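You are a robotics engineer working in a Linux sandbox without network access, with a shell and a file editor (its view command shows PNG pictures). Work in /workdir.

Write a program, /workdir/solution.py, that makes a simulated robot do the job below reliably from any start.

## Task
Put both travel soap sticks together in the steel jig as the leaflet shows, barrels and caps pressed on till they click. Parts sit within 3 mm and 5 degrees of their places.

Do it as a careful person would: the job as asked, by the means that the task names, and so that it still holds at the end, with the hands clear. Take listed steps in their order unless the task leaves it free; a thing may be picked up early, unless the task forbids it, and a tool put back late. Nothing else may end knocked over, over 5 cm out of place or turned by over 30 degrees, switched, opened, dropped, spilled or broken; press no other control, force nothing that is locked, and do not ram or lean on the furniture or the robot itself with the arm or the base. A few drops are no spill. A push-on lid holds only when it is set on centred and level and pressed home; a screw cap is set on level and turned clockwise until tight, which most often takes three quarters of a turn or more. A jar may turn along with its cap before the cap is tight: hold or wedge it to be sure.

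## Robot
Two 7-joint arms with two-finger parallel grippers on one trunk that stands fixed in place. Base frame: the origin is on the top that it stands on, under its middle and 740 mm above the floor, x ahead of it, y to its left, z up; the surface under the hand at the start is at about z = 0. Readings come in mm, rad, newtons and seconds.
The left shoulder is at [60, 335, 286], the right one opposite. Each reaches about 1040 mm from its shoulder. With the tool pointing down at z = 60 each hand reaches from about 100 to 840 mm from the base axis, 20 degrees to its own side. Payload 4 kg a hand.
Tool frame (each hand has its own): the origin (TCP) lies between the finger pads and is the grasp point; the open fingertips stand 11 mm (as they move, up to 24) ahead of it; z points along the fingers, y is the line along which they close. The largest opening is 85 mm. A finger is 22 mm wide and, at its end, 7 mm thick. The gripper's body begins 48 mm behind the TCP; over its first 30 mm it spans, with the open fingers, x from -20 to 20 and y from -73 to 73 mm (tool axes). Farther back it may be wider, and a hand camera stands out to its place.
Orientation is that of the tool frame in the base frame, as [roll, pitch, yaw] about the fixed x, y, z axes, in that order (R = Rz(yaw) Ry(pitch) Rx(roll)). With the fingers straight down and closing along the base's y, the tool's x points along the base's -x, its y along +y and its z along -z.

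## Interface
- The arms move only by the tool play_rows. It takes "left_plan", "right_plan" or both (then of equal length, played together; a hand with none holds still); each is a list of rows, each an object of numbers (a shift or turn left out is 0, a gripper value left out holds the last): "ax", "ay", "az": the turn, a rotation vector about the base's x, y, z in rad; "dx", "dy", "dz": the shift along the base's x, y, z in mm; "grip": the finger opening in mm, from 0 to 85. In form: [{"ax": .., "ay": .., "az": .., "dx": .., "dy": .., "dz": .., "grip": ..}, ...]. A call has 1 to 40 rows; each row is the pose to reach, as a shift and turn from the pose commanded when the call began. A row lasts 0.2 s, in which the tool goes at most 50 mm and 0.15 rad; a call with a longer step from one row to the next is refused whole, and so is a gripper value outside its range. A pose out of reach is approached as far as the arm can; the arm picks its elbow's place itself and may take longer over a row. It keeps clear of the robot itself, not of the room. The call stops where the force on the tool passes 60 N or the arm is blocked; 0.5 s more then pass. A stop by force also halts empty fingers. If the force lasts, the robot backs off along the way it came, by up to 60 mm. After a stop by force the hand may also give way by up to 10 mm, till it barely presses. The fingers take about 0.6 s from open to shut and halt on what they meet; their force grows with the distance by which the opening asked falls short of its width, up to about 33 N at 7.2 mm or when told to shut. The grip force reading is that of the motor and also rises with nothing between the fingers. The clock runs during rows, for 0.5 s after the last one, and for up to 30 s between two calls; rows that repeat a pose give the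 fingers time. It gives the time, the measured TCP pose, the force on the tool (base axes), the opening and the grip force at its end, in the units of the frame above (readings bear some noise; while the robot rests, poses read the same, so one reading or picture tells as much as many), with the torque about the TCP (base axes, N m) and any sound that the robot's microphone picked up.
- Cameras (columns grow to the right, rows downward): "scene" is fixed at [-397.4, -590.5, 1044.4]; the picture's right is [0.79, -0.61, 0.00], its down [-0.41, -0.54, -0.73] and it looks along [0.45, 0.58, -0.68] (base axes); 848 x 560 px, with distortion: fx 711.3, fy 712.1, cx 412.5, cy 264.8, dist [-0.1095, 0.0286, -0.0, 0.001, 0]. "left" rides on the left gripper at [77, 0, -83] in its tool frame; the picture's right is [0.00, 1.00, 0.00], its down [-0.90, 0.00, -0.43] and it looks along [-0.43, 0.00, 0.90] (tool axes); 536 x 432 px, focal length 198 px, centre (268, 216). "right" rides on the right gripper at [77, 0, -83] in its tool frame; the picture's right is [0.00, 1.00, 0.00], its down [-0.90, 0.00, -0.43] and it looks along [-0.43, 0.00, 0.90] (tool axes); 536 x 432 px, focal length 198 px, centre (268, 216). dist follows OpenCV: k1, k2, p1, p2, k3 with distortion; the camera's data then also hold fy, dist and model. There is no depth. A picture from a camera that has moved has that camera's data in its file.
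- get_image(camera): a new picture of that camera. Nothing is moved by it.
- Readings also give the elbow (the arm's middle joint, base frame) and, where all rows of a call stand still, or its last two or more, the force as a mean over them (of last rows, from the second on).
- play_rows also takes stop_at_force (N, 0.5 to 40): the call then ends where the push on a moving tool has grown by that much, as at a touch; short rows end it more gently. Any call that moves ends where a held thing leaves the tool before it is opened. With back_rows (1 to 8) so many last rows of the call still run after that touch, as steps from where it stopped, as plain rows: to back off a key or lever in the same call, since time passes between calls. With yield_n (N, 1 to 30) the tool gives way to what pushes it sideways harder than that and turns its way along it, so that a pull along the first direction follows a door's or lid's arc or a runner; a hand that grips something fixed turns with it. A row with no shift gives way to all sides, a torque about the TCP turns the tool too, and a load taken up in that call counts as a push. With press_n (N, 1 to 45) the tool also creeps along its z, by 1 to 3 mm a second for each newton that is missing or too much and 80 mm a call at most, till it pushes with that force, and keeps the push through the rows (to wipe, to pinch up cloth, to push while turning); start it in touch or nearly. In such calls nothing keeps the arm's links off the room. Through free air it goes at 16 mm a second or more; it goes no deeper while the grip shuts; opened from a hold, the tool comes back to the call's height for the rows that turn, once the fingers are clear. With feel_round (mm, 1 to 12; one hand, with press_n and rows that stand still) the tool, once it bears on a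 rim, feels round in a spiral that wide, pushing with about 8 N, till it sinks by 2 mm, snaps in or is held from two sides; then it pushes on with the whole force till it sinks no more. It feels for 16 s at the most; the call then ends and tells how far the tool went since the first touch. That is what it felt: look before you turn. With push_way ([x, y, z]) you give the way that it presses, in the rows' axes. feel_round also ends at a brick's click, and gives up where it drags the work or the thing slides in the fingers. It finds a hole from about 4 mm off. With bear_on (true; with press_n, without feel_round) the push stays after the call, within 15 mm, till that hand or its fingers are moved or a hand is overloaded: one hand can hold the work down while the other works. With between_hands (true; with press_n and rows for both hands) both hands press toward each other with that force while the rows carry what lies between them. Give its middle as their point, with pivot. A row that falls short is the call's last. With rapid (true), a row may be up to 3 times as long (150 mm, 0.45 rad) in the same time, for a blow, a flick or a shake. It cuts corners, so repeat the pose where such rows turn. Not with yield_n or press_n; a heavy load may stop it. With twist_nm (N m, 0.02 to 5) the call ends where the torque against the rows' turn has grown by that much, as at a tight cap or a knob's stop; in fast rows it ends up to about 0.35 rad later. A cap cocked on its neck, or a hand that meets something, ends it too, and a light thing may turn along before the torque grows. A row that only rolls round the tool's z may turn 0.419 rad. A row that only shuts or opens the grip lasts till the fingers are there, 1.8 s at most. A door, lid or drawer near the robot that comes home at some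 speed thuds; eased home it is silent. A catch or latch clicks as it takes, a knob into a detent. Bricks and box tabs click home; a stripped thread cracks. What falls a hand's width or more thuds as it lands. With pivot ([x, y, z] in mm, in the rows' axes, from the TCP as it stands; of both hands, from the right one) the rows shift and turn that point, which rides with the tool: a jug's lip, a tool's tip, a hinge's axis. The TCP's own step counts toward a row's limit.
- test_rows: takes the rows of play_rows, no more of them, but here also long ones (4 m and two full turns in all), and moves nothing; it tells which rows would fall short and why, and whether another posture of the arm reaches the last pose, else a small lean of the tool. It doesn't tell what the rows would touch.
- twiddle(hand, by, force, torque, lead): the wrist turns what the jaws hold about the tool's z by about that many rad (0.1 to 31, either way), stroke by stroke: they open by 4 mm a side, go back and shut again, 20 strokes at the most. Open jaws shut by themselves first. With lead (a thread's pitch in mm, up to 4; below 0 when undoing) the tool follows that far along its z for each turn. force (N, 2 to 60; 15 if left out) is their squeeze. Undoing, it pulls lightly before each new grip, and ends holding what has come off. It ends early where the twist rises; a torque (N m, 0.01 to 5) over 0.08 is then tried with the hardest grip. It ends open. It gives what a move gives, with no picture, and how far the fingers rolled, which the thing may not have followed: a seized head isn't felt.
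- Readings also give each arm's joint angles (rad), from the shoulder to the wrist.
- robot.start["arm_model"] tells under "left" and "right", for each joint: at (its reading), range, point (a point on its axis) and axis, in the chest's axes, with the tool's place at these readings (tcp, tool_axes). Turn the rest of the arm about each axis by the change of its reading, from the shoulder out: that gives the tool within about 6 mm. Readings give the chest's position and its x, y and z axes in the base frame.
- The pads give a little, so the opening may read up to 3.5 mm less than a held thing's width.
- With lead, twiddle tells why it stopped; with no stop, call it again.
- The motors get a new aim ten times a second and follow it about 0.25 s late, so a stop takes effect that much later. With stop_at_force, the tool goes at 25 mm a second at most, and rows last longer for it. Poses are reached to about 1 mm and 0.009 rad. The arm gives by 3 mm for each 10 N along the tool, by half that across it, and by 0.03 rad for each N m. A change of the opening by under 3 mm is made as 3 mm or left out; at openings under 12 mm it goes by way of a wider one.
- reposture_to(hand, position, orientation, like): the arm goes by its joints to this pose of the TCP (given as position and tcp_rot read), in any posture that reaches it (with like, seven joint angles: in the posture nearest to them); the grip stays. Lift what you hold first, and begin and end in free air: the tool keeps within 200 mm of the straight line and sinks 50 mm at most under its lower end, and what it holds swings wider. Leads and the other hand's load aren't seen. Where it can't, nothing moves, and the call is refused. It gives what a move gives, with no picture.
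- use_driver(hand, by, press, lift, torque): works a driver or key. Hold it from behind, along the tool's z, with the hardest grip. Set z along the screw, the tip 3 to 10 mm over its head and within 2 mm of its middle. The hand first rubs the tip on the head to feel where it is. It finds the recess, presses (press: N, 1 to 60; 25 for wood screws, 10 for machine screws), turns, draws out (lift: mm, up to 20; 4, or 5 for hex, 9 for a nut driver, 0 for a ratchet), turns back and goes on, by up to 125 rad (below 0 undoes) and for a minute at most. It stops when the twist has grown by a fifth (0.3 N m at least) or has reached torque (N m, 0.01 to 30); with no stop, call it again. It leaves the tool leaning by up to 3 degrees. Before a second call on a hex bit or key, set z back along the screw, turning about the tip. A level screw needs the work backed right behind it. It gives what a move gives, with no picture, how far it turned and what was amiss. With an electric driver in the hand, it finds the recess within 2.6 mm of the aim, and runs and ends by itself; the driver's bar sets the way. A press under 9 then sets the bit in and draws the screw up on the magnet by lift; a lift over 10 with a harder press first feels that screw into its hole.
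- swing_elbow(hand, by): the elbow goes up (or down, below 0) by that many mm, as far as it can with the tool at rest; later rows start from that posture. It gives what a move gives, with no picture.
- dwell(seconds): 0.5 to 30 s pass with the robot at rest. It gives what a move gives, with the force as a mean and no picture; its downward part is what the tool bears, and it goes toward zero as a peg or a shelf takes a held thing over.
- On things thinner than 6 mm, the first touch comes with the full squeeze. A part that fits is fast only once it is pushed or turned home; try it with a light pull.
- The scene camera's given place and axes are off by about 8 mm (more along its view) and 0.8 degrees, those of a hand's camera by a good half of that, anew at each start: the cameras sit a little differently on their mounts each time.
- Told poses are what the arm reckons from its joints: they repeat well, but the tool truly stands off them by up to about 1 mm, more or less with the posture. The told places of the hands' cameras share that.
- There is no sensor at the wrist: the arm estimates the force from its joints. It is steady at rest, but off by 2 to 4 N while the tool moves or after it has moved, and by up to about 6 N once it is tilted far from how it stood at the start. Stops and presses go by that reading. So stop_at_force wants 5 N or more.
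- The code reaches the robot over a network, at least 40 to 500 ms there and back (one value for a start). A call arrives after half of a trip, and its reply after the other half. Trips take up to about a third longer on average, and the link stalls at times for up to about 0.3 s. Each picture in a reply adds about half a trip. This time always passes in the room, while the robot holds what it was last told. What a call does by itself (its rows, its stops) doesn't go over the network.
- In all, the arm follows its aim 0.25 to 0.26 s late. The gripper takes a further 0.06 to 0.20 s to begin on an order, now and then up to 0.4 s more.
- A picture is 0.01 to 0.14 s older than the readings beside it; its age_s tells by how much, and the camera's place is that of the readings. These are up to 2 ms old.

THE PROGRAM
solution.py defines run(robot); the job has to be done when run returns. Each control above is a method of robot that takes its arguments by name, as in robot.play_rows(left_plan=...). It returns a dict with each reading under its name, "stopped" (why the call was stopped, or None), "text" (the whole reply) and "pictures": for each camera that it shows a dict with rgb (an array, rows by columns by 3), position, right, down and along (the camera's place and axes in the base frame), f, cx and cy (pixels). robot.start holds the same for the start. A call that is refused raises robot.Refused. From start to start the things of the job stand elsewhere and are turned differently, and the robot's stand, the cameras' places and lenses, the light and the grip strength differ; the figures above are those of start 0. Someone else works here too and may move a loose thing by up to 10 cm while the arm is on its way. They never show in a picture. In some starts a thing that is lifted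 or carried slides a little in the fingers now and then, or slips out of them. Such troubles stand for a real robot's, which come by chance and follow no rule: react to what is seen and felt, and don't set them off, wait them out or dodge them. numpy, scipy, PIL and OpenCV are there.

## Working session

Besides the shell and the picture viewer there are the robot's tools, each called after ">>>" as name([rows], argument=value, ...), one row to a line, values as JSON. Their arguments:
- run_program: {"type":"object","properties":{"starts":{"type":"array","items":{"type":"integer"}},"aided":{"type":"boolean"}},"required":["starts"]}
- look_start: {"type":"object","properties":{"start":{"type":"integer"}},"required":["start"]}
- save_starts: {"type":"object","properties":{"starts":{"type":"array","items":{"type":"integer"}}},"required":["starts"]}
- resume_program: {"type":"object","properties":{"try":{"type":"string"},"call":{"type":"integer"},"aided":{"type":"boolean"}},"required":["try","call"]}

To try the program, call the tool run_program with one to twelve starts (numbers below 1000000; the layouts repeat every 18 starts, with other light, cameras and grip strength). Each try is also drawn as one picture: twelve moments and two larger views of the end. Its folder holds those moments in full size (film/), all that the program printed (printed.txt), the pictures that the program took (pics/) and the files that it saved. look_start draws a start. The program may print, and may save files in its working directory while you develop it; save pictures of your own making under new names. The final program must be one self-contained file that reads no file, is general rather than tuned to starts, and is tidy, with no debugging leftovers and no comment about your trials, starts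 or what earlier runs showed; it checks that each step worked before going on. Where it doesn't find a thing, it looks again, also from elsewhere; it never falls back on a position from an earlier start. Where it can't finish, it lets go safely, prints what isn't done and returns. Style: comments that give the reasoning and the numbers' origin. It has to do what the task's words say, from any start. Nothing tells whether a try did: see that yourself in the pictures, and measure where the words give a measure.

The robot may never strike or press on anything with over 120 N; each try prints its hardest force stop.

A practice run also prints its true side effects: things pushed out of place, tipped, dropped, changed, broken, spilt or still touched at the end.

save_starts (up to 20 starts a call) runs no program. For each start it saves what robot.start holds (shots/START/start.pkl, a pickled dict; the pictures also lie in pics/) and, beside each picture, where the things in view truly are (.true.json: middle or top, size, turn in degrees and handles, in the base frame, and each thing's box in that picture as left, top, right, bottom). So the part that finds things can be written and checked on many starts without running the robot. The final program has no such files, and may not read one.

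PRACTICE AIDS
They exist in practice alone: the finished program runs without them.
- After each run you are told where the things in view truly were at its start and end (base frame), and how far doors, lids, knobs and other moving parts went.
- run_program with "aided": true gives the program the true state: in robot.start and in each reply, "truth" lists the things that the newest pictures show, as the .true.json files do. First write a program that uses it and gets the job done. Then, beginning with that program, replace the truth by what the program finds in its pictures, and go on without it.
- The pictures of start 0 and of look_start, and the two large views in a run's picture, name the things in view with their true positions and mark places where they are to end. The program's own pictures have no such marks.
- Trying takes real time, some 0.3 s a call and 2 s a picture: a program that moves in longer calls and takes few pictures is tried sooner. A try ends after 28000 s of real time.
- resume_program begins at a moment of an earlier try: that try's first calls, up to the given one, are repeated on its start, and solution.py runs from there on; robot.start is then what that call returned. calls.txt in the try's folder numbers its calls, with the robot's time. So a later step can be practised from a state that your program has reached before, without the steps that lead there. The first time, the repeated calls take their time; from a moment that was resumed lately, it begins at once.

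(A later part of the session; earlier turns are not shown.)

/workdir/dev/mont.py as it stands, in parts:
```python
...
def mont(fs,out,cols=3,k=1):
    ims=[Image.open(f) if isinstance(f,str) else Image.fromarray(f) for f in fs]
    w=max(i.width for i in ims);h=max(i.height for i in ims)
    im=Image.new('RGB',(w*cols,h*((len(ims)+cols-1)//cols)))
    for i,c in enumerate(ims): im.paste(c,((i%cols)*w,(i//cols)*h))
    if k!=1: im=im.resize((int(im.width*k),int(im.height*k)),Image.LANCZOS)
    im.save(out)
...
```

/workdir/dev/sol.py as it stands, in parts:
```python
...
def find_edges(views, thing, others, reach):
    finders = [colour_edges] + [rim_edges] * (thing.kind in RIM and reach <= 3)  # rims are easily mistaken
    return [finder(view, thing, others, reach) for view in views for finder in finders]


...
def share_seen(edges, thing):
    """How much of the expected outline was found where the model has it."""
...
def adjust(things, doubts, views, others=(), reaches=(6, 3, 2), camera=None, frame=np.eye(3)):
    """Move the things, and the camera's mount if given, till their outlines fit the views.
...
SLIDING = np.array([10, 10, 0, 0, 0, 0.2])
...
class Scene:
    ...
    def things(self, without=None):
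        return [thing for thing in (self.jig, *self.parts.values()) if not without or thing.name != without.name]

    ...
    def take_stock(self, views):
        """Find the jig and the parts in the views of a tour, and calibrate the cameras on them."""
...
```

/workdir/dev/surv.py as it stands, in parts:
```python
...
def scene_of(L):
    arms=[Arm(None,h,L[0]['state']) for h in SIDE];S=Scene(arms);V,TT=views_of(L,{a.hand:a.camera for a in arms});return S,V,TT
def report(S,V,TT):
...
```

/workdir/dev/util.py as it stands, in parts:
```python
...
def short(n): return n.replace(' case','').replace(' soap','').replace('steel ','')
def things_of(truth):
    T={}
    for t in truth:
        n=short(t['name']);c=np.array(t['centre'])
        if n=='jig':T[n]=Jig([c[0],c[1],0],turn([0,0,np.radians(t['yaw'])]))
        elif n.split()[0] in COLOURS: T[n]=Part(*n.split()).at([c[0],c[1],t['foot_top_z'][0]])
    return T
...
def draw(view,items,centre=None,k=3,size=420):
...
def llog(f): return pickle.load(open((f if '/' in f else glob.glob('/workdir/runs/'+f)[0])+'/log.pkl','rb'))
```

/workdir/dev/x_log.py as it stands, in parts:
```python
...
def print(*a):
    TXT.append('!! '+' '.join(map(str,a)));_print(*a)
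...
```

>>> run_program(starts=[1019,2016,2017,2021,2030,2032,2018,2019,2020,2022,2023,2024], aided=true)

```text
start 1019: the program ran to its end; ended at 664 s after 287 calls; force stops 0; side effects: none; picture: runs/030_start1019/film.png
truly, at the start (base frame, mm): steel jig middle [215.0, -92.0, 10.0], turned -89.0 degrees; purple case foot middle [103.0, 50.0, 12.0], turned -2.0 degrees; purple soap stick middle [217.0, 162.0, 35.0], turned 91.0 degrees; green case foot middle [233.0, -386.0, 12.0], turned 28.0 degrees; green soap stick middle [202.0, -280.0, 35.0], turned 39.0 degrees; purple case barrel middle [31.0, -101.0, 30.0], turned 166.0 degrees; purple case cap middle [99.0, -192.0, 20.0], turned -105.0 degrees; green case barrel middle [331.0, -135.0, 30.0], turned -111.0 degrees; green case cap middle [189.0, 57.0, 20.0], turned 89.0 degrees; soap stick leaflet middle [525.0, -91.0, 133.0], turned -88.0 degrees
truly, at the end (base frame, mm): steel jig middle [215.0, -92.0, 10.0], turned -89.0 degrees; purple case foot middle [215.0, -40.0, 26.0], turned -2.0 degrees; green case foot middle [216.0, -144.0, 26.0], turned 28.0 degrees; purple case barrel middle [215.0, -40.0, 61.0], turned 166.0 degrees; purple case cap middle [215.0, -40.0, 93.0], turned -105.0 degrees; green case barrel middle [216.0, -144.0, 61.0], turned -109.0 degrees; green case cap middle [216.0, -144.0, 93.0], turned 134.0 degrees
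Setback: the green cap is the other way round.
Both soap sticks are put together; barrels and caps clicked home.

start 2016: the program ran to its end; ended at 618 s after 289 calls; force stops 0; side effects: none; picture: runs/030_start2016/film.png
truly, at the start (base frame, mm): steel jig middle [113.0, 115.0, 10.0], turned 0.0 degrees; purple case foot middle [139.0, 427.0, 12.0], turned 64.0 degrees; purple soap stick middle [236.0, 10.0, 35.0], turned -55.0 degrees; green case foot middle [222.0, -121.0, 12.0], turned 158.0 degrees; green soap stick middle [58.0, -131.0, 35.0], turned 19.0 degrees; purple case barrel middle [131.0, 239.0, 30.0], turned -101.0 degrees; purple case cap middle [114.0, 2.0, 20.0], turned -1.0 degrees; green case barrel middle [305.0, 100.0, 30.0], turned 22.0 degrees; green case cap middle [297.0, 373.0, 20.0], turned 24.0 degrees; soap stick leaflet middle [487.0, 82.0, 133.0], turned -93.0 degrees
truly, at the end (base frame, mm): steel jig middle [113.0, 115.0, 10.0], turned 0.0 degrees; purple case foot middle [61.0, 115.0, 26.0], turned 20.0 degrees; purple soap stick middle [61.0, 116.0, 72.0], turned -55.0 degrees; green case foot middle [165.0, 114.0, 26.0], turned 159.0 degrees; purple case barrel middle [61.0, 115.0, 61.0], turned -64.0 degrees; purple case cap middle [61.0, 115.0, 93.0], turned -1.0 degrees; green case barrel middle [165.0, 114.0, 61.0], turned 21.0 degrees; green case cap middle [165.0, 114.0, 93.0], turned -5.0 degrees
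Setback: the green stick slipped out of the fingers.
Both soap sticks are put together; barrels and caps clicked home.

start 2017: the program ran to its end; ended at 653 s after 296 calls; force stops 0; side effects: none; picture: runs/030_start2017/film.png
truly, at the start (base frame, mm): steel jig middle [65.0, 173.0, 10.0], turned -177.0 degrees; purple case foot middle [339.0, 34.0, 12.0], turned -38.0 degrees; purple soap stick middle [225.0, 230.0, 35.0], turned 85.0 degrees; green case foot middle [137.0, -86.0, 12.0], turned -160.0 degrees; green soap stick middle [273.0, -217.0, 35.0], turned -89.0 degrees; purple case barrel middle [212.0, -120.0, 30.0], turned -3.0 degrees; purple case cap middle [286.0, -147.0, 20.0], turned 33.0 degrees; green case barrel middle [10.0, -213.0, 30.0], turned 173.0 degrees; green case cap middle [249.0, -26.0, 20.0], turned 170.0 degrees; soap stick leaflet middle [516.0, -78.0, 133.0], turned -85.0 degrees
truly, at the end (base frame, mm): steel jig middle [65.0, 173.0, 10.0], turned -177.0 degrees; purple case foot middle [117.0, 177.0, 26.0], turned -54.0 degrees; purple soap stick middle [116.0, 177.0, 72.0], turned 56.0 degrees; green case foot middle [14.0, 170.0, 26.0], turned -159.0 degrees; green soap stick middle [14.0, 170.0, 72.0], turned -84.0 degrees; purple case barrel middle [117.0, 177.0, 61.0], turned -3.0 degrees; purple case cap middle [117.0, 177.0, 93.0], turned 32.0 degrees; green case barrel middle [14.0, 170.0, 61.0], turned 42.0 degrees; green case cap middle [14.0, 170.0, 93.0], turned 122.0 degrees
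Setback: the green stick slipped out of the fingers.
Both soap sticks are put together; barrels and caps clicked home.

start 2021: the program ran to its end; ended at 504 s after 237 calls; force stops 0; side effects: none; picture: runs/030_start2021/film.png
truly, at the start (base frame, mm): steel jig middle [102.0, 50.0, 10.0], turned 90.0 degrees; purple case foot middle [145.0, -149.0, 12.0], turned 173.0 degrees; purple soap stick middle [208.0, -315.0, 35.0], turned 125.0 degrees; green case foot middle [71.0, 210.0, 12.0], turned -129.0 degrees; green soap stick middle [19.0, 80.0, 35.0], turned 155.0 degrees; purple case barrel middle [232.0, -34.0, 30.0], turned -158.0 degrees; purple case cap middle [270.0, 171.0, 20.0], turned 16.0 degrees; green case barrel middle [252.0, -110.0, 30.0], turned 74.0 degrees; green case cap middle [219.0, -243.0, 20.0], turned -39.0 degrees
truly, at the end (base frame, mm): steel jig middle [102.0, 50.0, 10.0], turned 90.0 degrees; purple case foot middle [102.0, -1.0, 26.0], turned -69.0 degrees; purple soap stick middle [103.0, -1.0, 72.0], turned -160.0 degrees; green case foot middle [102.0, 102.0, 26.0], turned -86.0 degrees; purple case barrel middle [102.0, -1.0, 61.0], turned -100.0 degrees; purple case cap middle [102.0, -1.0, 93.0], turned -45.0 degrees; green case barrel middle [102.0, 102.0, 61.0], turned 73.0 degrees; green case cap middle [102.0, 102.0, 93.0], turned -38.0 degrees
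Both soap sticks are put together; barrels and caps clicked home.

start 2030: the program ran to its end; ended at 674 s after 286 calls; force stops 0; side effects: none; picture: runs/030_start2030/film.png
truly, at the start (base frame, mm): steel jig middle [61.0, -180.0, 10.0], turned -178.0 degrees; purple case foot middle [357.0, -38.0, 12.0], turned -146.0 degrees; purple soap stick middle [6.0, 174.0, 35.0], turned -42.0 degrees; green case foot middle [208.0, -105.0, 12.0], turned -64.0 degrees; green soap stick middle [129.0, -260.0, 35.0], turned 159.0 degrees; purple case barrel middle [285.0, -196.0, 30.0], turned -174.0 degrees; purple case cap middle [300.0, -277.0, 20.0], turned 28.0 degrees; green case barrel middle [355.0, -150.0, 30.0], turned 114.0 degrees; green case cap middle [213.0, 252.0, 20.0], turned 129.0 degrees; soap stick leaflet middle [527.0, -81.0, 133.0], turned -92.0 degrees
truly, at the end (base frame, mm): steel jig middle [61.0, -180.0, 10.0], turned -178.0 degrees; purple case foot middle [113.0, -179.0, 26.0], turned -145.0 degrees; green case foot middle [9.0, -182.0, 26.0], turned -104.0 degrees; purple case barrel middle [113.0, -179.0, 61.0], turned -158.0 degrees; purple case cap middle [113.0, -179.0, 93.0], turned 59.0 degrees; green case barrel middle [9.0, -182.0, 61.0], turned 171.0 degrees; green case cap middle [9.0, -182.0, 93.0], turned -167.0 degrees
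Setback: the green barrel is no longer where it was.
Both soap sticks are put together; barrels and caps clicked home.

start 2032: the program ran to its end; ended at 682 s after 300 calls; force stops 0; side effects: none; picture: runs/030_start2032/film.png
truly, at the start (base frame, mm): steel jig middle [106.0, 185.0, 10.0], turned 157.0 degrees; purple case foot middle [285.0, 320.0, 12.0], turned 54.0 degrees; purple soap stick middle [317.0, 139.0, 35.0], turned 86.0 degrees; green case foot middle [326.0, 56.0, 12.0], turned -106.0 degrees; green soap stick middle [74.0, -27.0, 35.0], turned 10.0 degrees; purple case barrel middle [131.0, -80.0, 30.0], turned 164.0 degrees; purple case cap middle [364.0, -26.0, 20.0], turned -16.0 degrees; green case barrel middle [352.0, 261.0, 30.0], turned 170.0 degrees; green case cap middle [246.0, 435.0, 20.0], turned -156.0 degrees; soap stick leaflet middle [524.0, 66.0, 133.0], turned -92.0 degrees
truly, at the end (base frame, mm): steel jig middle [106.0, 185.0, 10.0], turned 157.0 degrees; purple case foot middle [154.0, 166.0, 26.0], turned 54.0 degrees; purple soap stick middle [155.0, 165.0, 72.0], turned 86.0 degrees; green case foot middle [59.0, 205.0, 26.0], turned 12.0 degrees; purple case barrel middle [154.0, 166.0, 61.0], turned 165.0 degrees; purple case cap middle [154.0, 166.0, 93.0], turned -41.0 degrees; green case barrel middle [59.0, 205.0, 61.0], turned -163.0 degrees; green case cap middle [59.0, 205.0, 93.0], turned 94.0 degrees
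Setback: the purple cap is no longer where it was.
Both soap sticks are put together; barrels and caps clicked home.

start 2018: the program ran to its end; ended at 1127 s after 492 calls; force stops 0; side effects: none; picture: runs/030_start2018/film.png
truly, at the start (base frame, mm): steel jig middle [171.0, -33.0, 10.0], turned -70.0 degrees; purple case foot middle [163.0, 237.0, 12.0], turned 87.0 degrees; purple soap stick middle [292.0, -11.0, 35.0], turned -50.0 degrees; green case foot middle [90.0, 116.0, 12.0], turned 6.0 degrees; purple case barrel middle [40.0, -95.0, 30.0], turned -11.0 degrees; purple case cap middle [170.0, -218.0, 20.0], turned 13.0 degrees; green case barrel middle [257.0, 193.0, 30.0], turned 58.0 degrees; green case cap middle [318.0, 268.0, 20.0], turned -123.0 degrees; soap stick leaflet middle [445.0, -36.0, 133.0], turned -94.0 degrees
truly, at the end (base frame, mm): steel jig middle [171.0, -33.0, 10.0], turned -70.0 degrees; purple case foot middle [163.0, 237.0, 12.0], turned 87.0 degrees; purple soap stick middle [292.0, -11.0, 35.0], turned -50.0 degrees; green case foot middle [244.0, 142.0, 18.0], turned -154.0 degrees; green soap stick middle [142.0, -309.0, 35.0], turned -7.0 degrees; purple case barrel middle [40.0, -95.0, 30.0], turned -11.0 degrees; purple case cap middle [170.0, -218.0, 20.0], turned 13.0 degrees; green case barrel middle [258.0, 193.0, 30.0], turned 57.0 degrees; green case cap middle [318.0, 268.0, 20.0], turned -123.0 degrees
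Setback: the green foot is the other way round.
Setback: the green foot is the other way round.
Setback: the green foot is not where it should be.
Setback: the green foot is not where it should be.
Setback: the green foot is not where it should be.
Setback: the right hand did not get where it should: stopped in row 21 (right hand): the force on the tool changed by as much as was asked; the commanded pose now lies on the row's line, as far along as the tool got.
Setback: the green foot was not found.
Setback: the green foot was not found.
Not done: these parts are not fitted: green foot, purple foot, green barrel, purple barrel, green stick, purple stick, green cap, purple cap.

start 2019: the program ran to its end; ended at 850 s after 408 calls; force stops 0; side effects: none; picture: runs/030_start2019/film.png
truly, at the start (base frame, mm): steel jig middle [244.0, -38.0, 10.0], turned 29.0 degrees; purple case foot middle [40.0, 110.0, 12.0], turned -84.0 degrees; purple soap stick middle [74.0, 224.0, 35.0], turned 109.0 degrees; green case foot middle [255.0, -350.0, 12.0], turned 139.0 degrees; green soap stick middle [103.0, -113.0, 35.0], turned -90.0 degrees; purple case barrel middle [260.0, -178.0, 30.0], turned 79.0 degrees; purple case cap middle [53.0, -177.0, 20.0], turned 27.0 degrees; green case barrel middle [314.0, 263.0, 30.0], turned -6.0 degrees; green case cap middle [83.0, -14.0, 20.0], turned -165.0 degrees; soap stick leaflet middle [479.0, -104.0, 133.0], turned -92.0 degrees
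truly, at the end (base frame, mm): steel jig middle [244.0, -38.0, 10.0], turned 29.0 degrees; purple case foot middle [199.0, -63.0, 26.0], turned -83.0 degrees; green case foot middle [290.0, -14.0, 26.0], turned 139.0 degrees; purple case barrel middle [199.0, -63.0, 61.0], turned 79.0 degrees; purple case cap middle [199.0, -63.0, 93.0], turned 27.0 degrees; green case barrel middle [290.0, -14.0, 61.0], turned 57.0 degrees; green case cap middle [290.0, -14.0, 93.0], turned -166.0 degrees
Setback: the purple foot slipped out of the fingers.
Setback: the green barrel slipped out of the fingers.
Both soap sticks are put together; barrels and caps clicked home.

start 2020: the program ran to its end; ended at 544 s after 237 calls; force stops 0; side effects: none; picture: runs/030_start2020/film.png
truly, at the start (base frame, mm): steel jig middle [198.0, -50.0, 10.0], turned -90.0 degrees; purple case foot middle [76.0, -117.0, 12.0], turned -100.0 degrees; purple soap stick middle [78.0, 162.0, 35.0], turned 63.0 degrees; green case foot middle [111.0, -19.0, 12.0], turned 123.0 degrees; green soap stick middle [323.0, -238.0, 35.0], turned -72.0 degrees; purple case barrel middle [122.0, -235.0, 30.0], turned 93.0 degrees; purple case cap middle [320.0, -31.0, 20.0], turned -178.0 degrees; green case barrel middle [71.0, 55.0, 30.0], turned -93.0 degrees; green case cap middle [233.0, 143.0, 20.0], turned 165.0 degrees; soap stick leaflet middle [489.0, -122.0, 133.0], turned -82.0 degrees
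truly, at the end (base frame, mm): steel jig middle [198.0, -50.0, 10.0], turned -90.0 degrees; purple case foot middle [198.0, 2.0, 26.0], turned -102.0 degrees; green case foot middle [197.0, -102.0, 26.0], turned 124.0 degrees; purple case barrel middle [198.0, 2.0, 61.0], turned 92.0 degrees; purple case cap middle [198.0, 2.0, 93.0], turned -178.0 degrees; green case barrel middle [197.0, -102.0, 61.0], turned -93.0 degrees; green case cap middle [197.0, -102.0, 93.0], turned 165.0 degrees
Both soap sticks are put together; barrels and caps clicked home.

start 2022: the program ran to its end; ended at 536 s after 238 calls; force stops 0; side effects: none; picture: runs/030_start2022/film.png
truly, at the start (base frame, mm): steel jig middle [205.0, -38.0, 10.0], turned 39.0 degrees; purple case foot middle [125.0, -254.0, 12.0], turned 2.0 degrees; purple soap stick middle [229.0, -174.0, 35.0], turned -71.0 degrees; green case foot middle [143.0, 269.0, 12.0], turned 171.0 degrees; green soap stick middle [111.0, 132.0, 35.0], turned -156.0 degrees; purple case barrel middle [59.0, 226.0, 30.0], turned -146.0 degrees; purple case cap middle [288.0, 133.0, 20.0], turned -72.0 degrees; green case barrel middle [271.0, -254.0, 30.0], turned -70.0 degrees; green case cap middle [24.0, -229.0, 20.0], turned 152.0 degrees
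truly, at the end (base frame, mm): steel jig middle [205.0, -38.0, 10.0], turned 39.0 degrees; purple case foot middle [165.0, -71.0, 26.0], turned 1.0 degrees; purple soap stick middle [166.0, -71.0, 72.0], turned -71.0 degrees; green case foot middle [245.0, -5.0, 26.0], turned 172.0 degrees; purple case barrel middle [165.0, -71.0, 61.0], turned -87.0 degrees; purple case cap middle [165.0, -71.0, 93.0], turned -72.0 degrees; green case barrel middle [245.0, -5.0, 61.0], turned -69.0 degrees; green case cap middle [245.0, -5.0, 93.0], turned -118.0 degrees
Both soap sticks are put together; barrels and caps clicked home.

start 2023: the program ran to its end; ended at 709 s after 332 calls; force stops 0; side effects: none; picture: runs/030_start2023/film.png
truly, at the start (base frame, mm): steel jig middle [240.0, -79.0, 10.0], turned -109.0 degrees; purple case foot middle [95.0, 164.0, 12.0], turned -122.0 degrees; purple soap stick middle [88.0, 64.0, 35.0], turned -74.0 degrees; green case foot middle [79.0, -53.0, 12.0], turned 101.0 degrees; green soap stick middle [300.0, -345.0, 35.0], turned -127.0 degrees; purple case barrel middle [97.0, -223.0, 30.0], turned -170.0 degrees; purple case cap middle [183.0, -343.0, 20.0], turned 36.0 degrees; green case barrel middle [-12.0, 189.0, 30.0], turned -81.0 degrees; green case cap middle [187.0, 127.0, 20.0], turned -110.0 degrees; soap stick leaflet middle [504.0, 2.0, 133.0], turned -85.0 degrees
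truly, at the end (base frame, mm): steel jig middle [240.0, -79.0, 10.0], turned -109.0 degrees; purple case foot middle [257.0, -29.0, 26.0], turned 171.0 degrees; green case foot middle [223.0, -128.0, 26.0], turned 102.0 degrees; purple case barrel middle [257.0, -29.0, 61.0], turned -168.0 degrees; purple case cap middle [257.0, -29.0, 93.0], turned 20.0 degrees; green case barrel middle [223.0, -128.0, 61.0], turned -94.0 degrees; green case cap middle [223.0, -128.0, 93.0], turned -110.0 degrees
Setback: the purple foot slipped out of the fingers.
Both soap sticks are put together; barrels and caps clicked home.

start 2024: the program ran to its end; ended at 500 s after 239 calls; force stops 0; side effects: none; picture: runs/030_start2024/film.png
truly, at the start (base frame, mm): steel jig middle [143.0, -137.0, 10.0], turned -115.0 degrees; purple soap stick middle [201.0, 217.0, 35.0], turned 179.0 degrees; green case foot middle [282.0, -247.0, 12.0], turned 9.0 degrees; green soap stick middle [332.0, -119.0, 35.0], turned 123.0 degrees; purple case barrel middle [255.0, 19.0, 30.0], turned 156.0 degrees; purple case cap middle [208.0, -296.0, 20.0], turned -35.0 degrees; green case barrel middle [166.0, 22.0, 30.0], turned -69.0 degrees; green case cap middle [113.0, 159.0, 20.0], turned 98.0 degrees; soap stick leaflet middle [473.0, -61.0, 133.0], turned -88.0 degrees
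truly, at the end (base frame, mm): steel jig middle [143.0, -137.0, 10.0], turned -115.0 degrees; purple case foot middle [164.0, -90.0, 26.0], turned 169.0 degrees; green case foot middle [122.0, -184.0, 26.0], turned 70.0 degrees; purple case barrel middle [164.0, -90.0, 61.0], turned 156.0 degrees; purple case cap middle [164.0, -90.0, 93.0], turned -34.0 degrees; green case barrel middle [122.0, -184.0, 61.0], turned -115.0 degrees; green case cap middle [122.0, -184.0, 93.0], turned 129.0 degrees
Both soap sticks are put together; barrels and caps clicked home.
```

```bash
cd /workdir; grep -v test_rows runs/030_start2018/notes.txt | cut -c1-190 | head -70; echo; grep -v test_rows runs/030_start1019/notes.txt | grep -B6 -A8 "other way" | cut -c1-190; cat dev/show.py; cat dev/util.py
```

```text
[42/9]MOVE green foot right tilt 0 pick 90 place 90 goal [190.5 -78.5  14. ] [0. 0. 1.]
[45/10]  measure green foot d[ 1.7 -3.7  0. ] lean 0.0 seen 0.89 err[ 2.8  1.9 -0.3] tilt 0
[47/11]  measure green foot d[ 1.3  2.1 23.3] lean 180.0 seen 0.87 err[ 4.   4.  -0.3] tilt 0
!! Setback: the green foot is the other way round.
[91/21]MOVE green foot right tilt 145 pick 15 place 0 goal [228.3 160.   17.3] [1. 0. 0.]
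[94/22]  measure green foot d[ 5.6 -0.6  0. ] lean 180.0 seen 0.75 err[ 8.9  2.  -0.3] tilt 0
[96/23]  measure green foot d[ -3.4  -2.5 -23.3] lean 0.0 seen 0.80 err[ 5.4 -0.4 -0.3] tilt 0
!! Setback: the green foot is the other way round.
[158/39]MOVE green foot right tilt 135 pick 30 place 0 goal [228.3 160.   17.3] [1. 0. 0.]
[161/40]  measure green foot d[5.1 3.2 0. ] lean 180.0 seen 0.71 err[ 9.1  6.4 -0.3] tilt 0
[163/41]  measure green foot d[  5.4   3.4 -23.3] lean 0.0 seen 0.54 err[14.5  9.7 -0.3] tilt 0
!! Setback: the green foot is not where it should be.
[225/57]MOVE green foot right tilt 135 pick 30 place 0 goal [218.3 150.   17.3] [1. 0. 0.]
[228/58]  measure green foot d[5.6 3.1 0. ] lean 180.0 seen 0.69 err[ 9.7  6.1 -0.3] tilt 0
[230/59]  measure green foot d[  4.8   4.3 -23.3] lean 0.0 seen 0.54 err[14.5 10.3 -0.3] tilt 0
!! Setback: the green foot is not where it should be.
[292/75]MOVE green foot right tilt 135 pick 30 place 0 goal [218.3 150.   17.3] [1. 0. 0.]
[295/76]  measure green foot d[4.8 2.8 0. ] lean 180.0 seen 0.71 err[ 8.9  5.9 -0.3] tilt 0
[297/77]  measure green foot d[14.6  8.7  0. ] lean 180.0 seen 0.52 err[23.5 14.6 -0.3] tilt 0
!! Setback: the green foot is not where it should be.
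[361/93]MOVE green foot right tilt 145 pick -15 place 0 goal [218.3 150.   17.3] [1. 0. 0.]
[364/94]  measure green foot d[ 6.4 -3.9  0. ] lean 180.0 seen 0.69 err[10.5 -0.7 -0.3] tilt 0
[366/95]  measure green foot d[ 8.4 -1.8  0. ] lean 180.0 seen 0.59 err[18.8 -2.6 -0.3] tilt 0
[367/95]  width 32.4
[371/96]  held green foot d[ 0.   0.2 -0.8] lean 89.8 seen 0.64 err[-0.5 -3.4 12.4] tilt 90
[377/97]  held green foot d[ 0.   0.3 -1.1] lean 89.8 seen 0.65 err[ 0.1 -3.1 12.1] tilt 90
  #382 play_rows stopped in row 6 (right hand): the held thing left the tool; the commanded pose is now the measured one ['heard: thud']
!! Setback: the right hand did not get where it should: stopped in row 21 (right hand): the force on the tool changed by as much as was asked; the commanded pose now lies on the row's line, 
!! Setback: the green foot was not found.
!! Setback: the green foot was not found.
!! Not done: these parts are not fitted: green foot, purple foot, green barrel, purple barrel, green stick, purple stick, green cap, purple cap.

[187/38]  held purple stick d[ 0.6 -0.2  0.5] lean 0.3 seen 0.77 err[ 1.6 -0.2  0.6] tilt 1
[187/38]  felt False -0.2 [-0.   0.9 -0.2]
[190/39]  measure purple stick d[-0.3  1.1  0. ] lean 0.0 seen 0.83 err[2.  0.3 0.3] tilt 0
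[195/39]MOVE green cap left tilt 0 pick -105 place -105 goal [ 217.  -145.8   73. ] [0. 0. 1.]
[198/40]  measure green cap d[-2.2  0.1  0. ] lean 0.0 seen 0.96 err[-1.2 -0.5  0. ] tilt 0
[200/41]  measure green cap d[0.2 0.5 0. ] lean 0.0 seen 0.98 err[-1.  0.  0.] tilt 0
!! Setback: the green cap is the other way round.
[244/51]MOVE green cap right tilt 0 pick 60 place 105 goal [ 216.4 -144.9   73. ] [0. 0. 1.]
[248/52]  measure green cap d[-0.9  0.1  0. ] lean 0.0 seen 0.98 err[ 0.8 -0.5  0. ] tilt 0
[250/53]  measure green cap d[-0.4 -0.2  0. ] lean 0.0 seen 0.98 err[ 0.3 -0.7  0. ] tilt 0
[251/53]  width 36.0
[255/54]  held green cap d[1.2 0.3 0.7] lean 0.4 seen 0.95 err[ 1.2 -0.4  0.8] tilt 0
[255/54]  jig jig d[0.7 0.2 0. ] lean 0.0 seen 0.98 err[ 1.8 -0.6  3. ] tilt 0
[255/54]  base green foot d[0. 0. 0.] lean 0.0 seen 0.00 err[ 1.  -0.6 -0.4] tilt 0
[255/54]  base green barrel d[-0.1  0.4  0. ] lean 0.0 seen 1.00 err[ 1.  -0.2 -0. ] tilt 0
from util import *
ims=[]
for a in sys.argv[1:]:
    if ':' not in a: L=llog(a);continue
    i,n,k=a.split(':');n=n.replace('_',' ');v=lview(L[int(i)]);t=v.things.get(n) or v.load
    oth=[o for o in [*v.things.values(),v.load] if o and o is not t]
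    ims.append(draw(v,[(e,t) for e in find_edges([v],t,oth,3)],t.middle,float(k),320))
    if n!='jig':print(a,overlap(v,t,oth).ravel(),v.camera.cast,v.rgb[tuple(np.clip(v.project(t.origin+t.axis*t.height),0,v.size-1).astype(int)[::-1])])
    v.rgb=np.dstack([v.maps['purple']>0,v.maps['green']>0,v.maps['grey']>0])*200.
    ims.append(draw(v,[],t.middle,float(k),320))
mont(ims,'v.png',4)
import sys,pickle,glob,numpy as np,cv2
sys.path.insert(0,'/workdir/dev')
import sol; from sol import *; from mont import mont
np.set_printoptions(suppress=True,precision=2,linewidth=200)
def short(n): return n.replace(' case','').replace(' soap','').replace('steel ','')
def things_of(truth):
    T={}
    for t in truth:
        n=short(t['name']);c=np.array(t['centre'])
        if n=='jig':T[n]=Jig([c[0],c[1],0],turn([0,0,np.radians(t['yaw'])]))
        elif n.split()[0] in COLOURS: T[n]=Part(*n.split()).at([c[0],c[1],t['foot_top_z'][0]])
    return T
def view_of(l,mount):
    s=l['state'];h=l['cam'];p=np.array(s[h+'_position']);R=Rotation.from_euler('xyz',s[h+'_tcp_rot']).as_matrix()
    v=View(l['pic'],mount,TRUNK+[b.placed(p,R) for b in hand_shape(s[h+'_gripper_width'])]);v.tcp=p;v.R=R;return v
def draw(view,items,centre=None,k=3,size=420):
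    c=view.project(centre) if centre is not None else view.size/2
    sz=(size,size) if centre is not None else tuple(int(a) for a in view.size*k)
    M=np.array([[k,0,sz[0]/2-k*c[0]],[0,k,sz[1]/2-k*c[1]]])
    im=cv2.warpAffine(view.rgb.clip(0,255).astype('u1'),M,sz,flags=cv2.INTER_CUBIC)
    for e,t in items:
        for P,col in((e.pixels,(255,255,0)),(view.project(t.origin+e.local@t.axes.T),(255,0,0))):
            for q in P@M[:,:2].T+M[:,2]: cv2.circle(im,(int(round(q[0])),int(round(q[1]))),1,col,-1)
    return im
def unpk(p):
    if p is None: return None
    n,o,a=p
    return Jig(o,a) if n=='jig' else Part(*n.split()).at(o,a)
def lview(l):
    c=Camera();c.mount=l['mount'].copy();c.cast=l['cast'];A={h:Arm(None,h,l['state']) for h in SIDE}
    v=View(l['pic'],c,TRUNK+solids_of(A.values()));v.arm=A[l['cam']];v.things={p[0]:unpk(p) for p in l['things']};v.load=unpk(l['load'])
    v.truth={short(t['name']):t for t in l['truth'] or []};return v
def llog(f): return pickle.load(open((f if '/' in f else glob.glob('/workdir/runs/'+f)[0])+'/log.pkl','rb'))
```

```bash
cd /workdir; export OMP_NUM_THREADS=1 OPENBLAS_NUM_THREADS=1; python3 dev/show.py '030*2018' 10:green_foot:5 11:green_foot:3 22:green_foot:5 23:green_foot:3 '030*1019' 40:green_cap:4 41:green_cap:2.5; python3 - <<'E'
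import sys; sys.path.insert(0,'dev')
from util import *
L=llog('030*2018')
for i in (0,5,10,11,21,22,40): print(i,L[i]['cam'],L[i]['mount']*[1,1,1,1000,1000,1000,1000],L[i]['cast'])
E
```

```text
10:green_foot:5 [0.89 0.25 0.   0.  ] [-0.03 -0.04] [ 50. 116.  71.]
11:green_foot:3 [0.96 0.17 0.   0.  ] [-0.03 -0.04] [32. 67. 42.]
22:green_foot:5 [0.81 0.36 0.   0.  ] [-0.03 -0.04] [ 52. 105.  66.]
23:green_foot:3 [0.84 0.23 0.   0.  ] [-0.03 -0.04] [16. 33. 17.]
40:green_cap:4 [0.95 0.14 0.   0.  ] [-0.02 -0.08] [ 97. 207. 132.]
41:green_cap:2.5 [0.99 0.04 0.   0.  ] [-0.02 -0.08] [41. 77. 45.]
0 left [0. 0. 0. 0. 0. 0. 0.] [-0.01  0.02]
5 right [0. 0. 0. 0. 0. 0. 0.] [-0.03 -0.04]
10 right [-0.87  0.36 -5.08 -1.63  9.29 -0.91 15.33] [-0.03 -0.04]
11 right [-0.87  0.36 -5.08 -1.63  9.29 -0.91 15.33] [-0.03 -0.04]
21 right [-0.87  0.36 -5.08 -1.63  9.29 -0.91 15.33] [-0.03 -0.04]
22 right [-0.73  0.24 -3.62 -1.61  8.94 -1.68  9.05] [-0.03 -0.04]
40 right [ -1.    -3.05   3.12 -10.59   9.94  -0.85 -12.26] [-0.03 -0.04]
```

View /workdir/v.png

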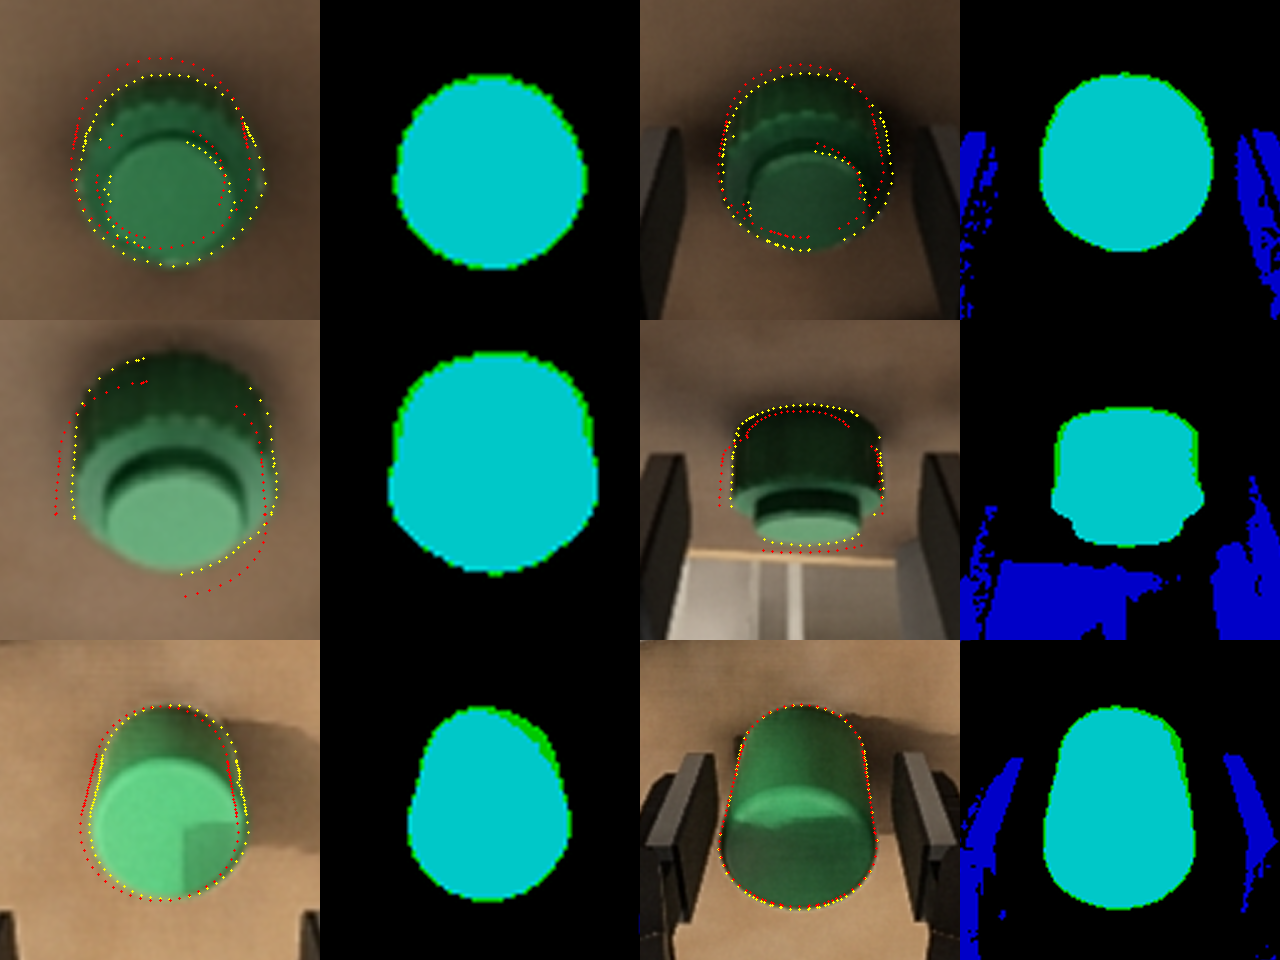

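```bash
cd /workdir; cat dev/sv.py; cat dev/resurv.py; cat dev/cams.py; cat dev/reg.sh; ls dev
```

```text
# RUN name first last : shows one part in all views of a survey (calibrated offline)
from surv import *
ims=[]
for a in sys.argv[1:]:
    r,n,*k=a.split(':');n=n.replace('_',' ')
    L=llog(r);S,V,TT=scene_of(L[:10]);S.take_stock(V);print(report(S,V,TT))
    p=S.parts.get(n) or things_of(TT.values())[n];o=S.things(p);print(p.middle,TT.get(n,{}).get('centre'))
    for v in V:
        ov=overlap(v,p,o)
        if ov.sum()>0:
            print(ov.ravel(),end=' ');ims.append(draw(v,[(e,p) for e in find_edges([v],p,o,3)],p.middle,5,200))
    print(match(p,SLIDING,V,o).score,likeness(p,V,o))
mont(ims,'v.png',6)
# replays every later survey of the given runs offline and lists the parts that are not plainly standing, or are missed
from surv import *
def surveys(L):
    st=[mirrored(h,*s).position for h in SIDE for s in STATIONS+FURTHER_STATIONS]
    idx=[i for i,l in enumerate(L) if not l['load'] and min(np.linalg.norm(np.array(l['state'][l['cam']+'_position'])-p) for p in st)<6]
    G=[]
    for i in idx:
        if G and G[-1][-1]==i-1 and not (L[i]['cam']=='left' and L[i-1]['cam']=='right'):G[-1].append(i)
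        else:G.append([i])
    return G
def state_at(L,G,k):
    l=L[G[k][0]];arms=[Arm(None,h,dict(L[G[k][-1]]['state'])) for h in SIDE];S=Scene(arms)
    for a in arms:
        m=next(L[i] for i in G[k] if L[i]['cam']==a.hand);a.camera.mount=m['mount'].copy();a.camera.cast=m['cast']
    cams={a.hand:a.camera for a in arms};S.table=Table(views_of([L[i] for i in G[0]],cams)[0])
    S.parts={p[0]:unpk(p) for p in l['things']};S.jig=S.parts.pop('jig')
    S.home=set(l['home']) if 'home' in l else {n for n,p in S.parts.items() if np.linalg.norm(p.origin-S.jig.seat(p).origin)<3}
    V,TT=views_of([L[i] for i in G[k]],cams);return S,V,TT
def odd(S,V,TT):
    out=[]
    for p in PARTS:
        q,T=S.parts.get(p.name),TT.get(p.name);n=p.colour[0]+p.kind[0]
        if not q: out.append('%s MISSING %s'%(n,T and (T['centre'],T.get('tilt'))));continue
        if not T: continue
        e=np.linalg.norm(q.middle-T['centre']);lean=np.degrees(np.arccos(np.clip(q.axis[2],-1,1)));t=T.get('tilt',0)
        bad=e>4 or (abs(lean-t)>8 and not(p.kind=='stick' and abs(180-lean-t)<8))
        if bad or t>3: out.append('%s %se%.0f %d/%d s%.2f'%(n,'WRONG '*int(bad),e,lean,t,match(q,SLIDING,V,S.things(q)).score))
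    return ', '.join(out)
if __name__=='__main__':
  for f in sys.argv[1:]:
    L=llog(f);G=surveys(L);out=[];last=None
    for k in range(1,len(G)):
        S,V,TT=state_at(L,G,k);key=str(sorted((n,np.round(np.array(t['centre'])/5).tolist()) for n,t in TT.items() if n!='leaflet'))
        if key==last: continue
        last=key;t0=time.time();S.take_stock(V);o=odd(S,V,TT)
        if o:out.append('#%d(%ds) %s'%(k,time.time()-t0,o))
    if out:print(f[5:].replace('_start',':'),' | '.join(out),flush=True)
from util import *
import os
R=[]
for d in sorted(glob.glob('/workdir/shots/*')):
    s=pickle.load(open(d+'/start.pkl','rb'))
    for h in SIDE:
        im=s['pictures'][h]['rgb'].astype(np.float32)
        A={k:Arm(None,k,s) for k in SIDE};v=View(s['pictures'][h],type('C',(),dict(mount=np.zeros(7),cast=np.zeros(2)))(),TRUNK+solids_of(A.values()))
        px=pixel_grid((0,0),v.size,4);P=v.on_level(px,0)
        ok=(Box.spanning((0,520),(-600,600),(-1,1)).distance(P)<0)&(v.cast(px,v.screens)[0]<0)
        if ok.sum()<100: continue
        c=np.median(im[::4,::4][ok],0);lg=np.log(c+8);g=im.mean(2)
        nz=np.median(np.abs(g-cv2.GaussianBlur(g,(0,0),1.5))[::4,::4][ok])/c.mean()
        gr=np.hypot(*np.gradient(g));g2=np.hypot(*np.gradient(cv2.GaussianBlur(g,(0,0),2)));k=g2>np.percentile(g2,99)
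        R.append((int(os.path.basename(d)),h,c.mean(),lg[0]-lg[2]-.41,(2*lg[1]-lg[0]-lg[2])/2,nz*100,np.percentile(gr[k]/g2[k],90),im[::2,::2].astype('u1')))
ims=[]
for k,n in enumerate(('bright','warm','green','noise','sharp'),2):
    Q=sorted(R,key=lambda r:r[k]);f=lambda Z:' '.join('%d%s=%.2f'%(r[0],r[1][0],r[k]) for r in Z)
    print(n,f(Q[:4]),'... %.2f ...'%Q[len(Q)//2][k],f(Q[-4:]))
    for r in Q[:1]+Q[-1:]:
        im=r[-1].copy();cv2.putText(im,'%s %d'%(n,r[0]),(0,20),0,.6,(255,255,0),2);ims.append(im)
mont(ims,'m0.png',4)
#!/bin/bash
export OMP_NUM_THREADS=1 OPENBLAS_NUM_THREADS=1; cd /workdir; o=$1; shift; ls -d "$@" | xargs -P2 -n4 python3 dev/reg.py | sort > $o
aimerr.py
ba.py
base.py
cams.py
dims.py
ed.py
end.py
final_v1.py
flip.py
held.py
low.py
mc.py
mont.py
plan.py
reg.py
reg.sh
replan.py
replay.py
resurv.py
sb.py
show.py
slides.py
sol.py
stat.py
surv.py
sv.py
t.py
util.py
x_drop.py
x_log.py
x_survey.py
x_tumble.py
```

```bash
cd /workdir; cat dev/surv.py; export OMP_NUM_THREADS=1 OPENBLAS_NUM_THREADS=1; cat > dev/cal.py <<'E'
# first survey: calibration against the truth
from surv import *
for f in sys.argv[1:]:
    L=llog(f);S,V,TT=scene_of(L[:10]);S.take_stock(V);print(report(S,V,TT))
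    for t in S.things():
        if t.name in TT: print(t.name,t.middle-TT[t.name]['centre'],[round(share_seen(find_edges([v for v in V if v.camera is a.camera],t,S.things(t),2),t),2) for a in S.arms])
    T=list(things_of(TT.values()).values())
    for a in S.arms:
        own=[v for v in V if v.camera is a.camera];k=np.array([1,1,1,1e3,1e3,1e3,1e3]);print(a.hand,a.camera.mount*k);a.camera.mount[:]=0
        _,seen=adjust(T,[np.array([.3,.3,0,0,0,.005])]*len(T),own,(),(8,6,3,2),a.camera);print('  true',a.camera.mount*k,np.array(seen))
E
python3 dev/cal.py '030*2018'
```

```text
from util import *
import time
def views_of(L,cams):
    V=[];TT={}
    for l in L:
        A={h:Arm(None,h,l['state']) for h in SIDE}
        V.append(View(l['pic'],cams[l['cam']],TRUNK+solids_of(A.values())));TT.update({short(t['name']):t for t in l['truth'] or []})
    return V,TT
def scene_of(L):
    arms=[Arm(None,h,L[0]['state']) for h in SIDE];S=Scene(arms);V,TT=views_of(L,{a.hand:a.camera for a in arms});return S,V,TT
def report(S,V,TT):
    out=[]
    for p in [S.jig]+PARTS:
        f=S.parts.get(p.name) if p.name!='jig' else p
        if not f: out.append(p.name+' MISSING');continue
        e=np.linalg.norm((f.middle-TT[p.name]['centre'])[:2]) if p.name in TT else -1
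        if p.name=='jig': out.append('jig %.1f %.1f'%(e,np.degrees(wrap(np.arctan2(f.axes[1,0],f.axes[0,0])-np.radians(TT['jig']['yaw'])))));continue
        _,(se,)=adjust([f],[SLIDING],V,S.things(f),(2,))
        out.append('%s%s %.1f %.2f/%.2f%s'%(p.colour[0],p.kind[0],e,likeness(f,V,S.things(f)),se,'' if f.axis[2]>.99 else ' z%.1f'%f.axis[2]))
    return ' | '.join(out)
if __name__=='__main__':
  for f in sys.argv[1:]:
    S,V,TT=scene_of(llog(f)[:10]);t0=time.time()
    try: S.take_stock(V)
    except Trouble as t: print(f,t);continue
    print(f[5:],round(time.time()-t0),report(S,V,TT),flush=True)
jig 3.9 -0.1 | gf 5.7 0.80/0.49 | pf 8.4 0.76/0.45 | green barrel MISSING | pb 3.1 0.73/0.67 | gs 2.1 0.84/0.62 | ps 3.4 0.82/0.51 | gc 9.1 0.71/0.44 | pc 3.2 0.87/0.63
jig [1.87 3.41 3.  ] [np.float64(0.29), np.float64(1.0)]
green stick [1.56 1.4  0.  ] [np.float64(0.11), np.float64(0.77)]
purple cap [1.63 2.74 0.  ] [np.float64(0.15), np.float64(0.82)]
green cap [3.87 8.21 0.  ] [np.float64(0.12), np.float64(0.83)]
green foot [ 1.08  5.57 -0.35] [np.float64(0.18), np.float64(0.83)]
purple barrel [1.58 2.61 0.  ] [np.float64(0.39), np.float64(0.77)]
purple stick [2.13 2.64 0.  ] [np.float64(0.18), np.float64(0.79)]
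purple foot [ 1.85  8.21 -0.35] [np.float64(0.16), np.float64(0.79)]
left [-4.09  3.13  2.97  3.25 -0.95  9.05 -6.86]
  true [-5.27  1.83  1.14  0.31  0.82  4.64 -6.73] [1.   0.67 0.81 0.66 0.68 0.92 0.51 0.76 0.93]
right [-0.87  0.36 -5.08 -1.63  9.29 -0.91 15.33]
  true [-3.14  2.79  4.4   5.35 12.68 -5.68  4.49] [0.8  0.92 0.74 0.8  0.39 0.48 0.71 0.68 0.64]
```

```bash
cd /workdir; export OMP_NUM_THREADS=1 OPENBLAS_NUM_THREADS=1; cat > dev/t.py <<'E'
from surv import *
L=llog('030*2018');S,V,TT=scene_of(L[:10]);k=np.array([1,1,1,1e3,1e3,1e3,1e3])
T=list(things_of(TT.values()).values());print([t.name for t in T])
for l in L[:10]:
    print(l['cam'],l['state'][l['cam']+'_position'],l['pic'].get('age_s'),[(short(t['name']),t['centre']) for t in l['truth'] if 'green' in t['name'] and 'foot' in t['name']])
for a in S.arms:
    own=[v for v in V if v.camera is a.camera]
    T2,seen=adjust(T,[np.array([.3,.3,0,0,0,.005])]*len(T),own,(),(8,6,3,2),a.camera);print('  true',a.camera.mount*k,np.array(seen))
    for v in own:
        print(np.array([share_seen(find_edges([v],t,[o for o in T2 if o is not t],2),t) for t in T2]))
    T3,seen=adjust(T,[SLIDING]*len(T),own,(),(3,2,2,2),a.camera);print('  free',a.camera.mount*k,np.array(seen));print(np.array([(b.middle-a.middle)[:2] for a,b in zip(T,T3)]).ravel())
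mont([draw(v,[(e,t) for t in T for e in find_edges([v],t,[o for o in T if o is not t],3)],None,1) for v in V[5:]],'v.png',3)
E
python3 dev/t.py
```

```text
['jig', 'purple foot', 'purple stick', 'green foot', 'purple barrel', 'purple cap', 'green barrel', 'green cap', 'green stick']
left [269.8, 429.6, 280.4] 0.041 [('green foot', [90.0, 116.0, 12.0])]
left [200.3, 140.2, 269.5] 0.033 [('green foot', [90.0, 116.0, 12.0])]
left [220.3, 0.3, 199.9] 0.019 [('green foot', [90.0, 116.0, 12.0])]
left [229.7, 109.6, 260.4] 0.016 [('green foot', [90.0, 116.0, 12.0])]
left [290.3, 330.1, 280.0] 0.034 [('green foot', [90.0, 116.0, 12.0])]
right [270.0, -430.0, 279.8] 0.035 [('green foot', [90.0, 116.0, 12.0])]
right [200.1, -140.5, 269.7] 0.023 [('green foot', [90.0, 116.0, 12.0])]
right [220.5, 0.2, 201.1] 0.04 [('green foot', [90.0, 116.0, 12.0])]
right [229.7, -110.5, 259.2] 0.037 [('green foot', [90.0, 116.0, 12.0])]
right [289.5, -329.2, 280.0] 0.038 [('green foot', [90.0, 116.0, 12.0])]
  true [-5.27  1.83  1.14  0.31  0.82  4.64 -6.73] [1.   0.67 0.81 0.66 0.68 0.92 0.51 0.76 0.93]
[0.   0.86 0.82 0.   0.   0.   0.36 1.   0.  ]
[0.99 0.51 0.9  0.68 0.   0.94 0.54 0.28 1.  ]
[1.   0.   0.74 0.72 0.72 0.91 0.61 0.   0.  ]
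[1.   0.78 0.75 0.52 0.64 0.9  0.55 0.94 0.87]
[1.   0.55 0.82 0.78 0.   0.   0.63 0.97 0.  ]
  free [-3.96  2.97  3.05  2.89 -1.14  8.84 -7.39] [1.   0.78 0.86 0.82 0.71 0.98 0.61 0.99 0.99]
[-1.83  2.43 -2.33  1.33 -2.4   2.22 -2.09  1.19 -1.12  2.33 -2.29  2.7  -2.63  1.45 -2.39  0.96 -1.93  4.29]
  true [-3.14  2.79  4.4   5.35 12.68 -5.68  4.49] [0.8  0.92 0.74 0.8  0.39 0.48 0.71 0.68 0.64]
[0.07 0.   0.5  0.   0.   0.   0.   0.   0.64]
[0.59 0.96 0.67 0.75 0.19 0.35 0.55 0.32 0.51]
[0.67 0.91 0.74 0.8  0.11 0.24 0.78 0.64 0.  ]
[1.   0.92 0.95 0.87 0.58 0.39 0.9  1.   0.58]
[1.   0.   0.87 0.   0.47 0.81 0.25 0.   0.77]
  free [-1.43 -0.24 -6.42 -3.1  10.63 -0.82 19.54] [0.99 0.88 0.78 0.85 0.74 0.82 0.89 0.84 0.76]
[1.81 3.41 1.88 8.22 2.14 2.64 1.12 5.54 1.66 2.6  1.56 2.78 2.95 6.37 3.87 8.3  1.63 1.4 ]
```

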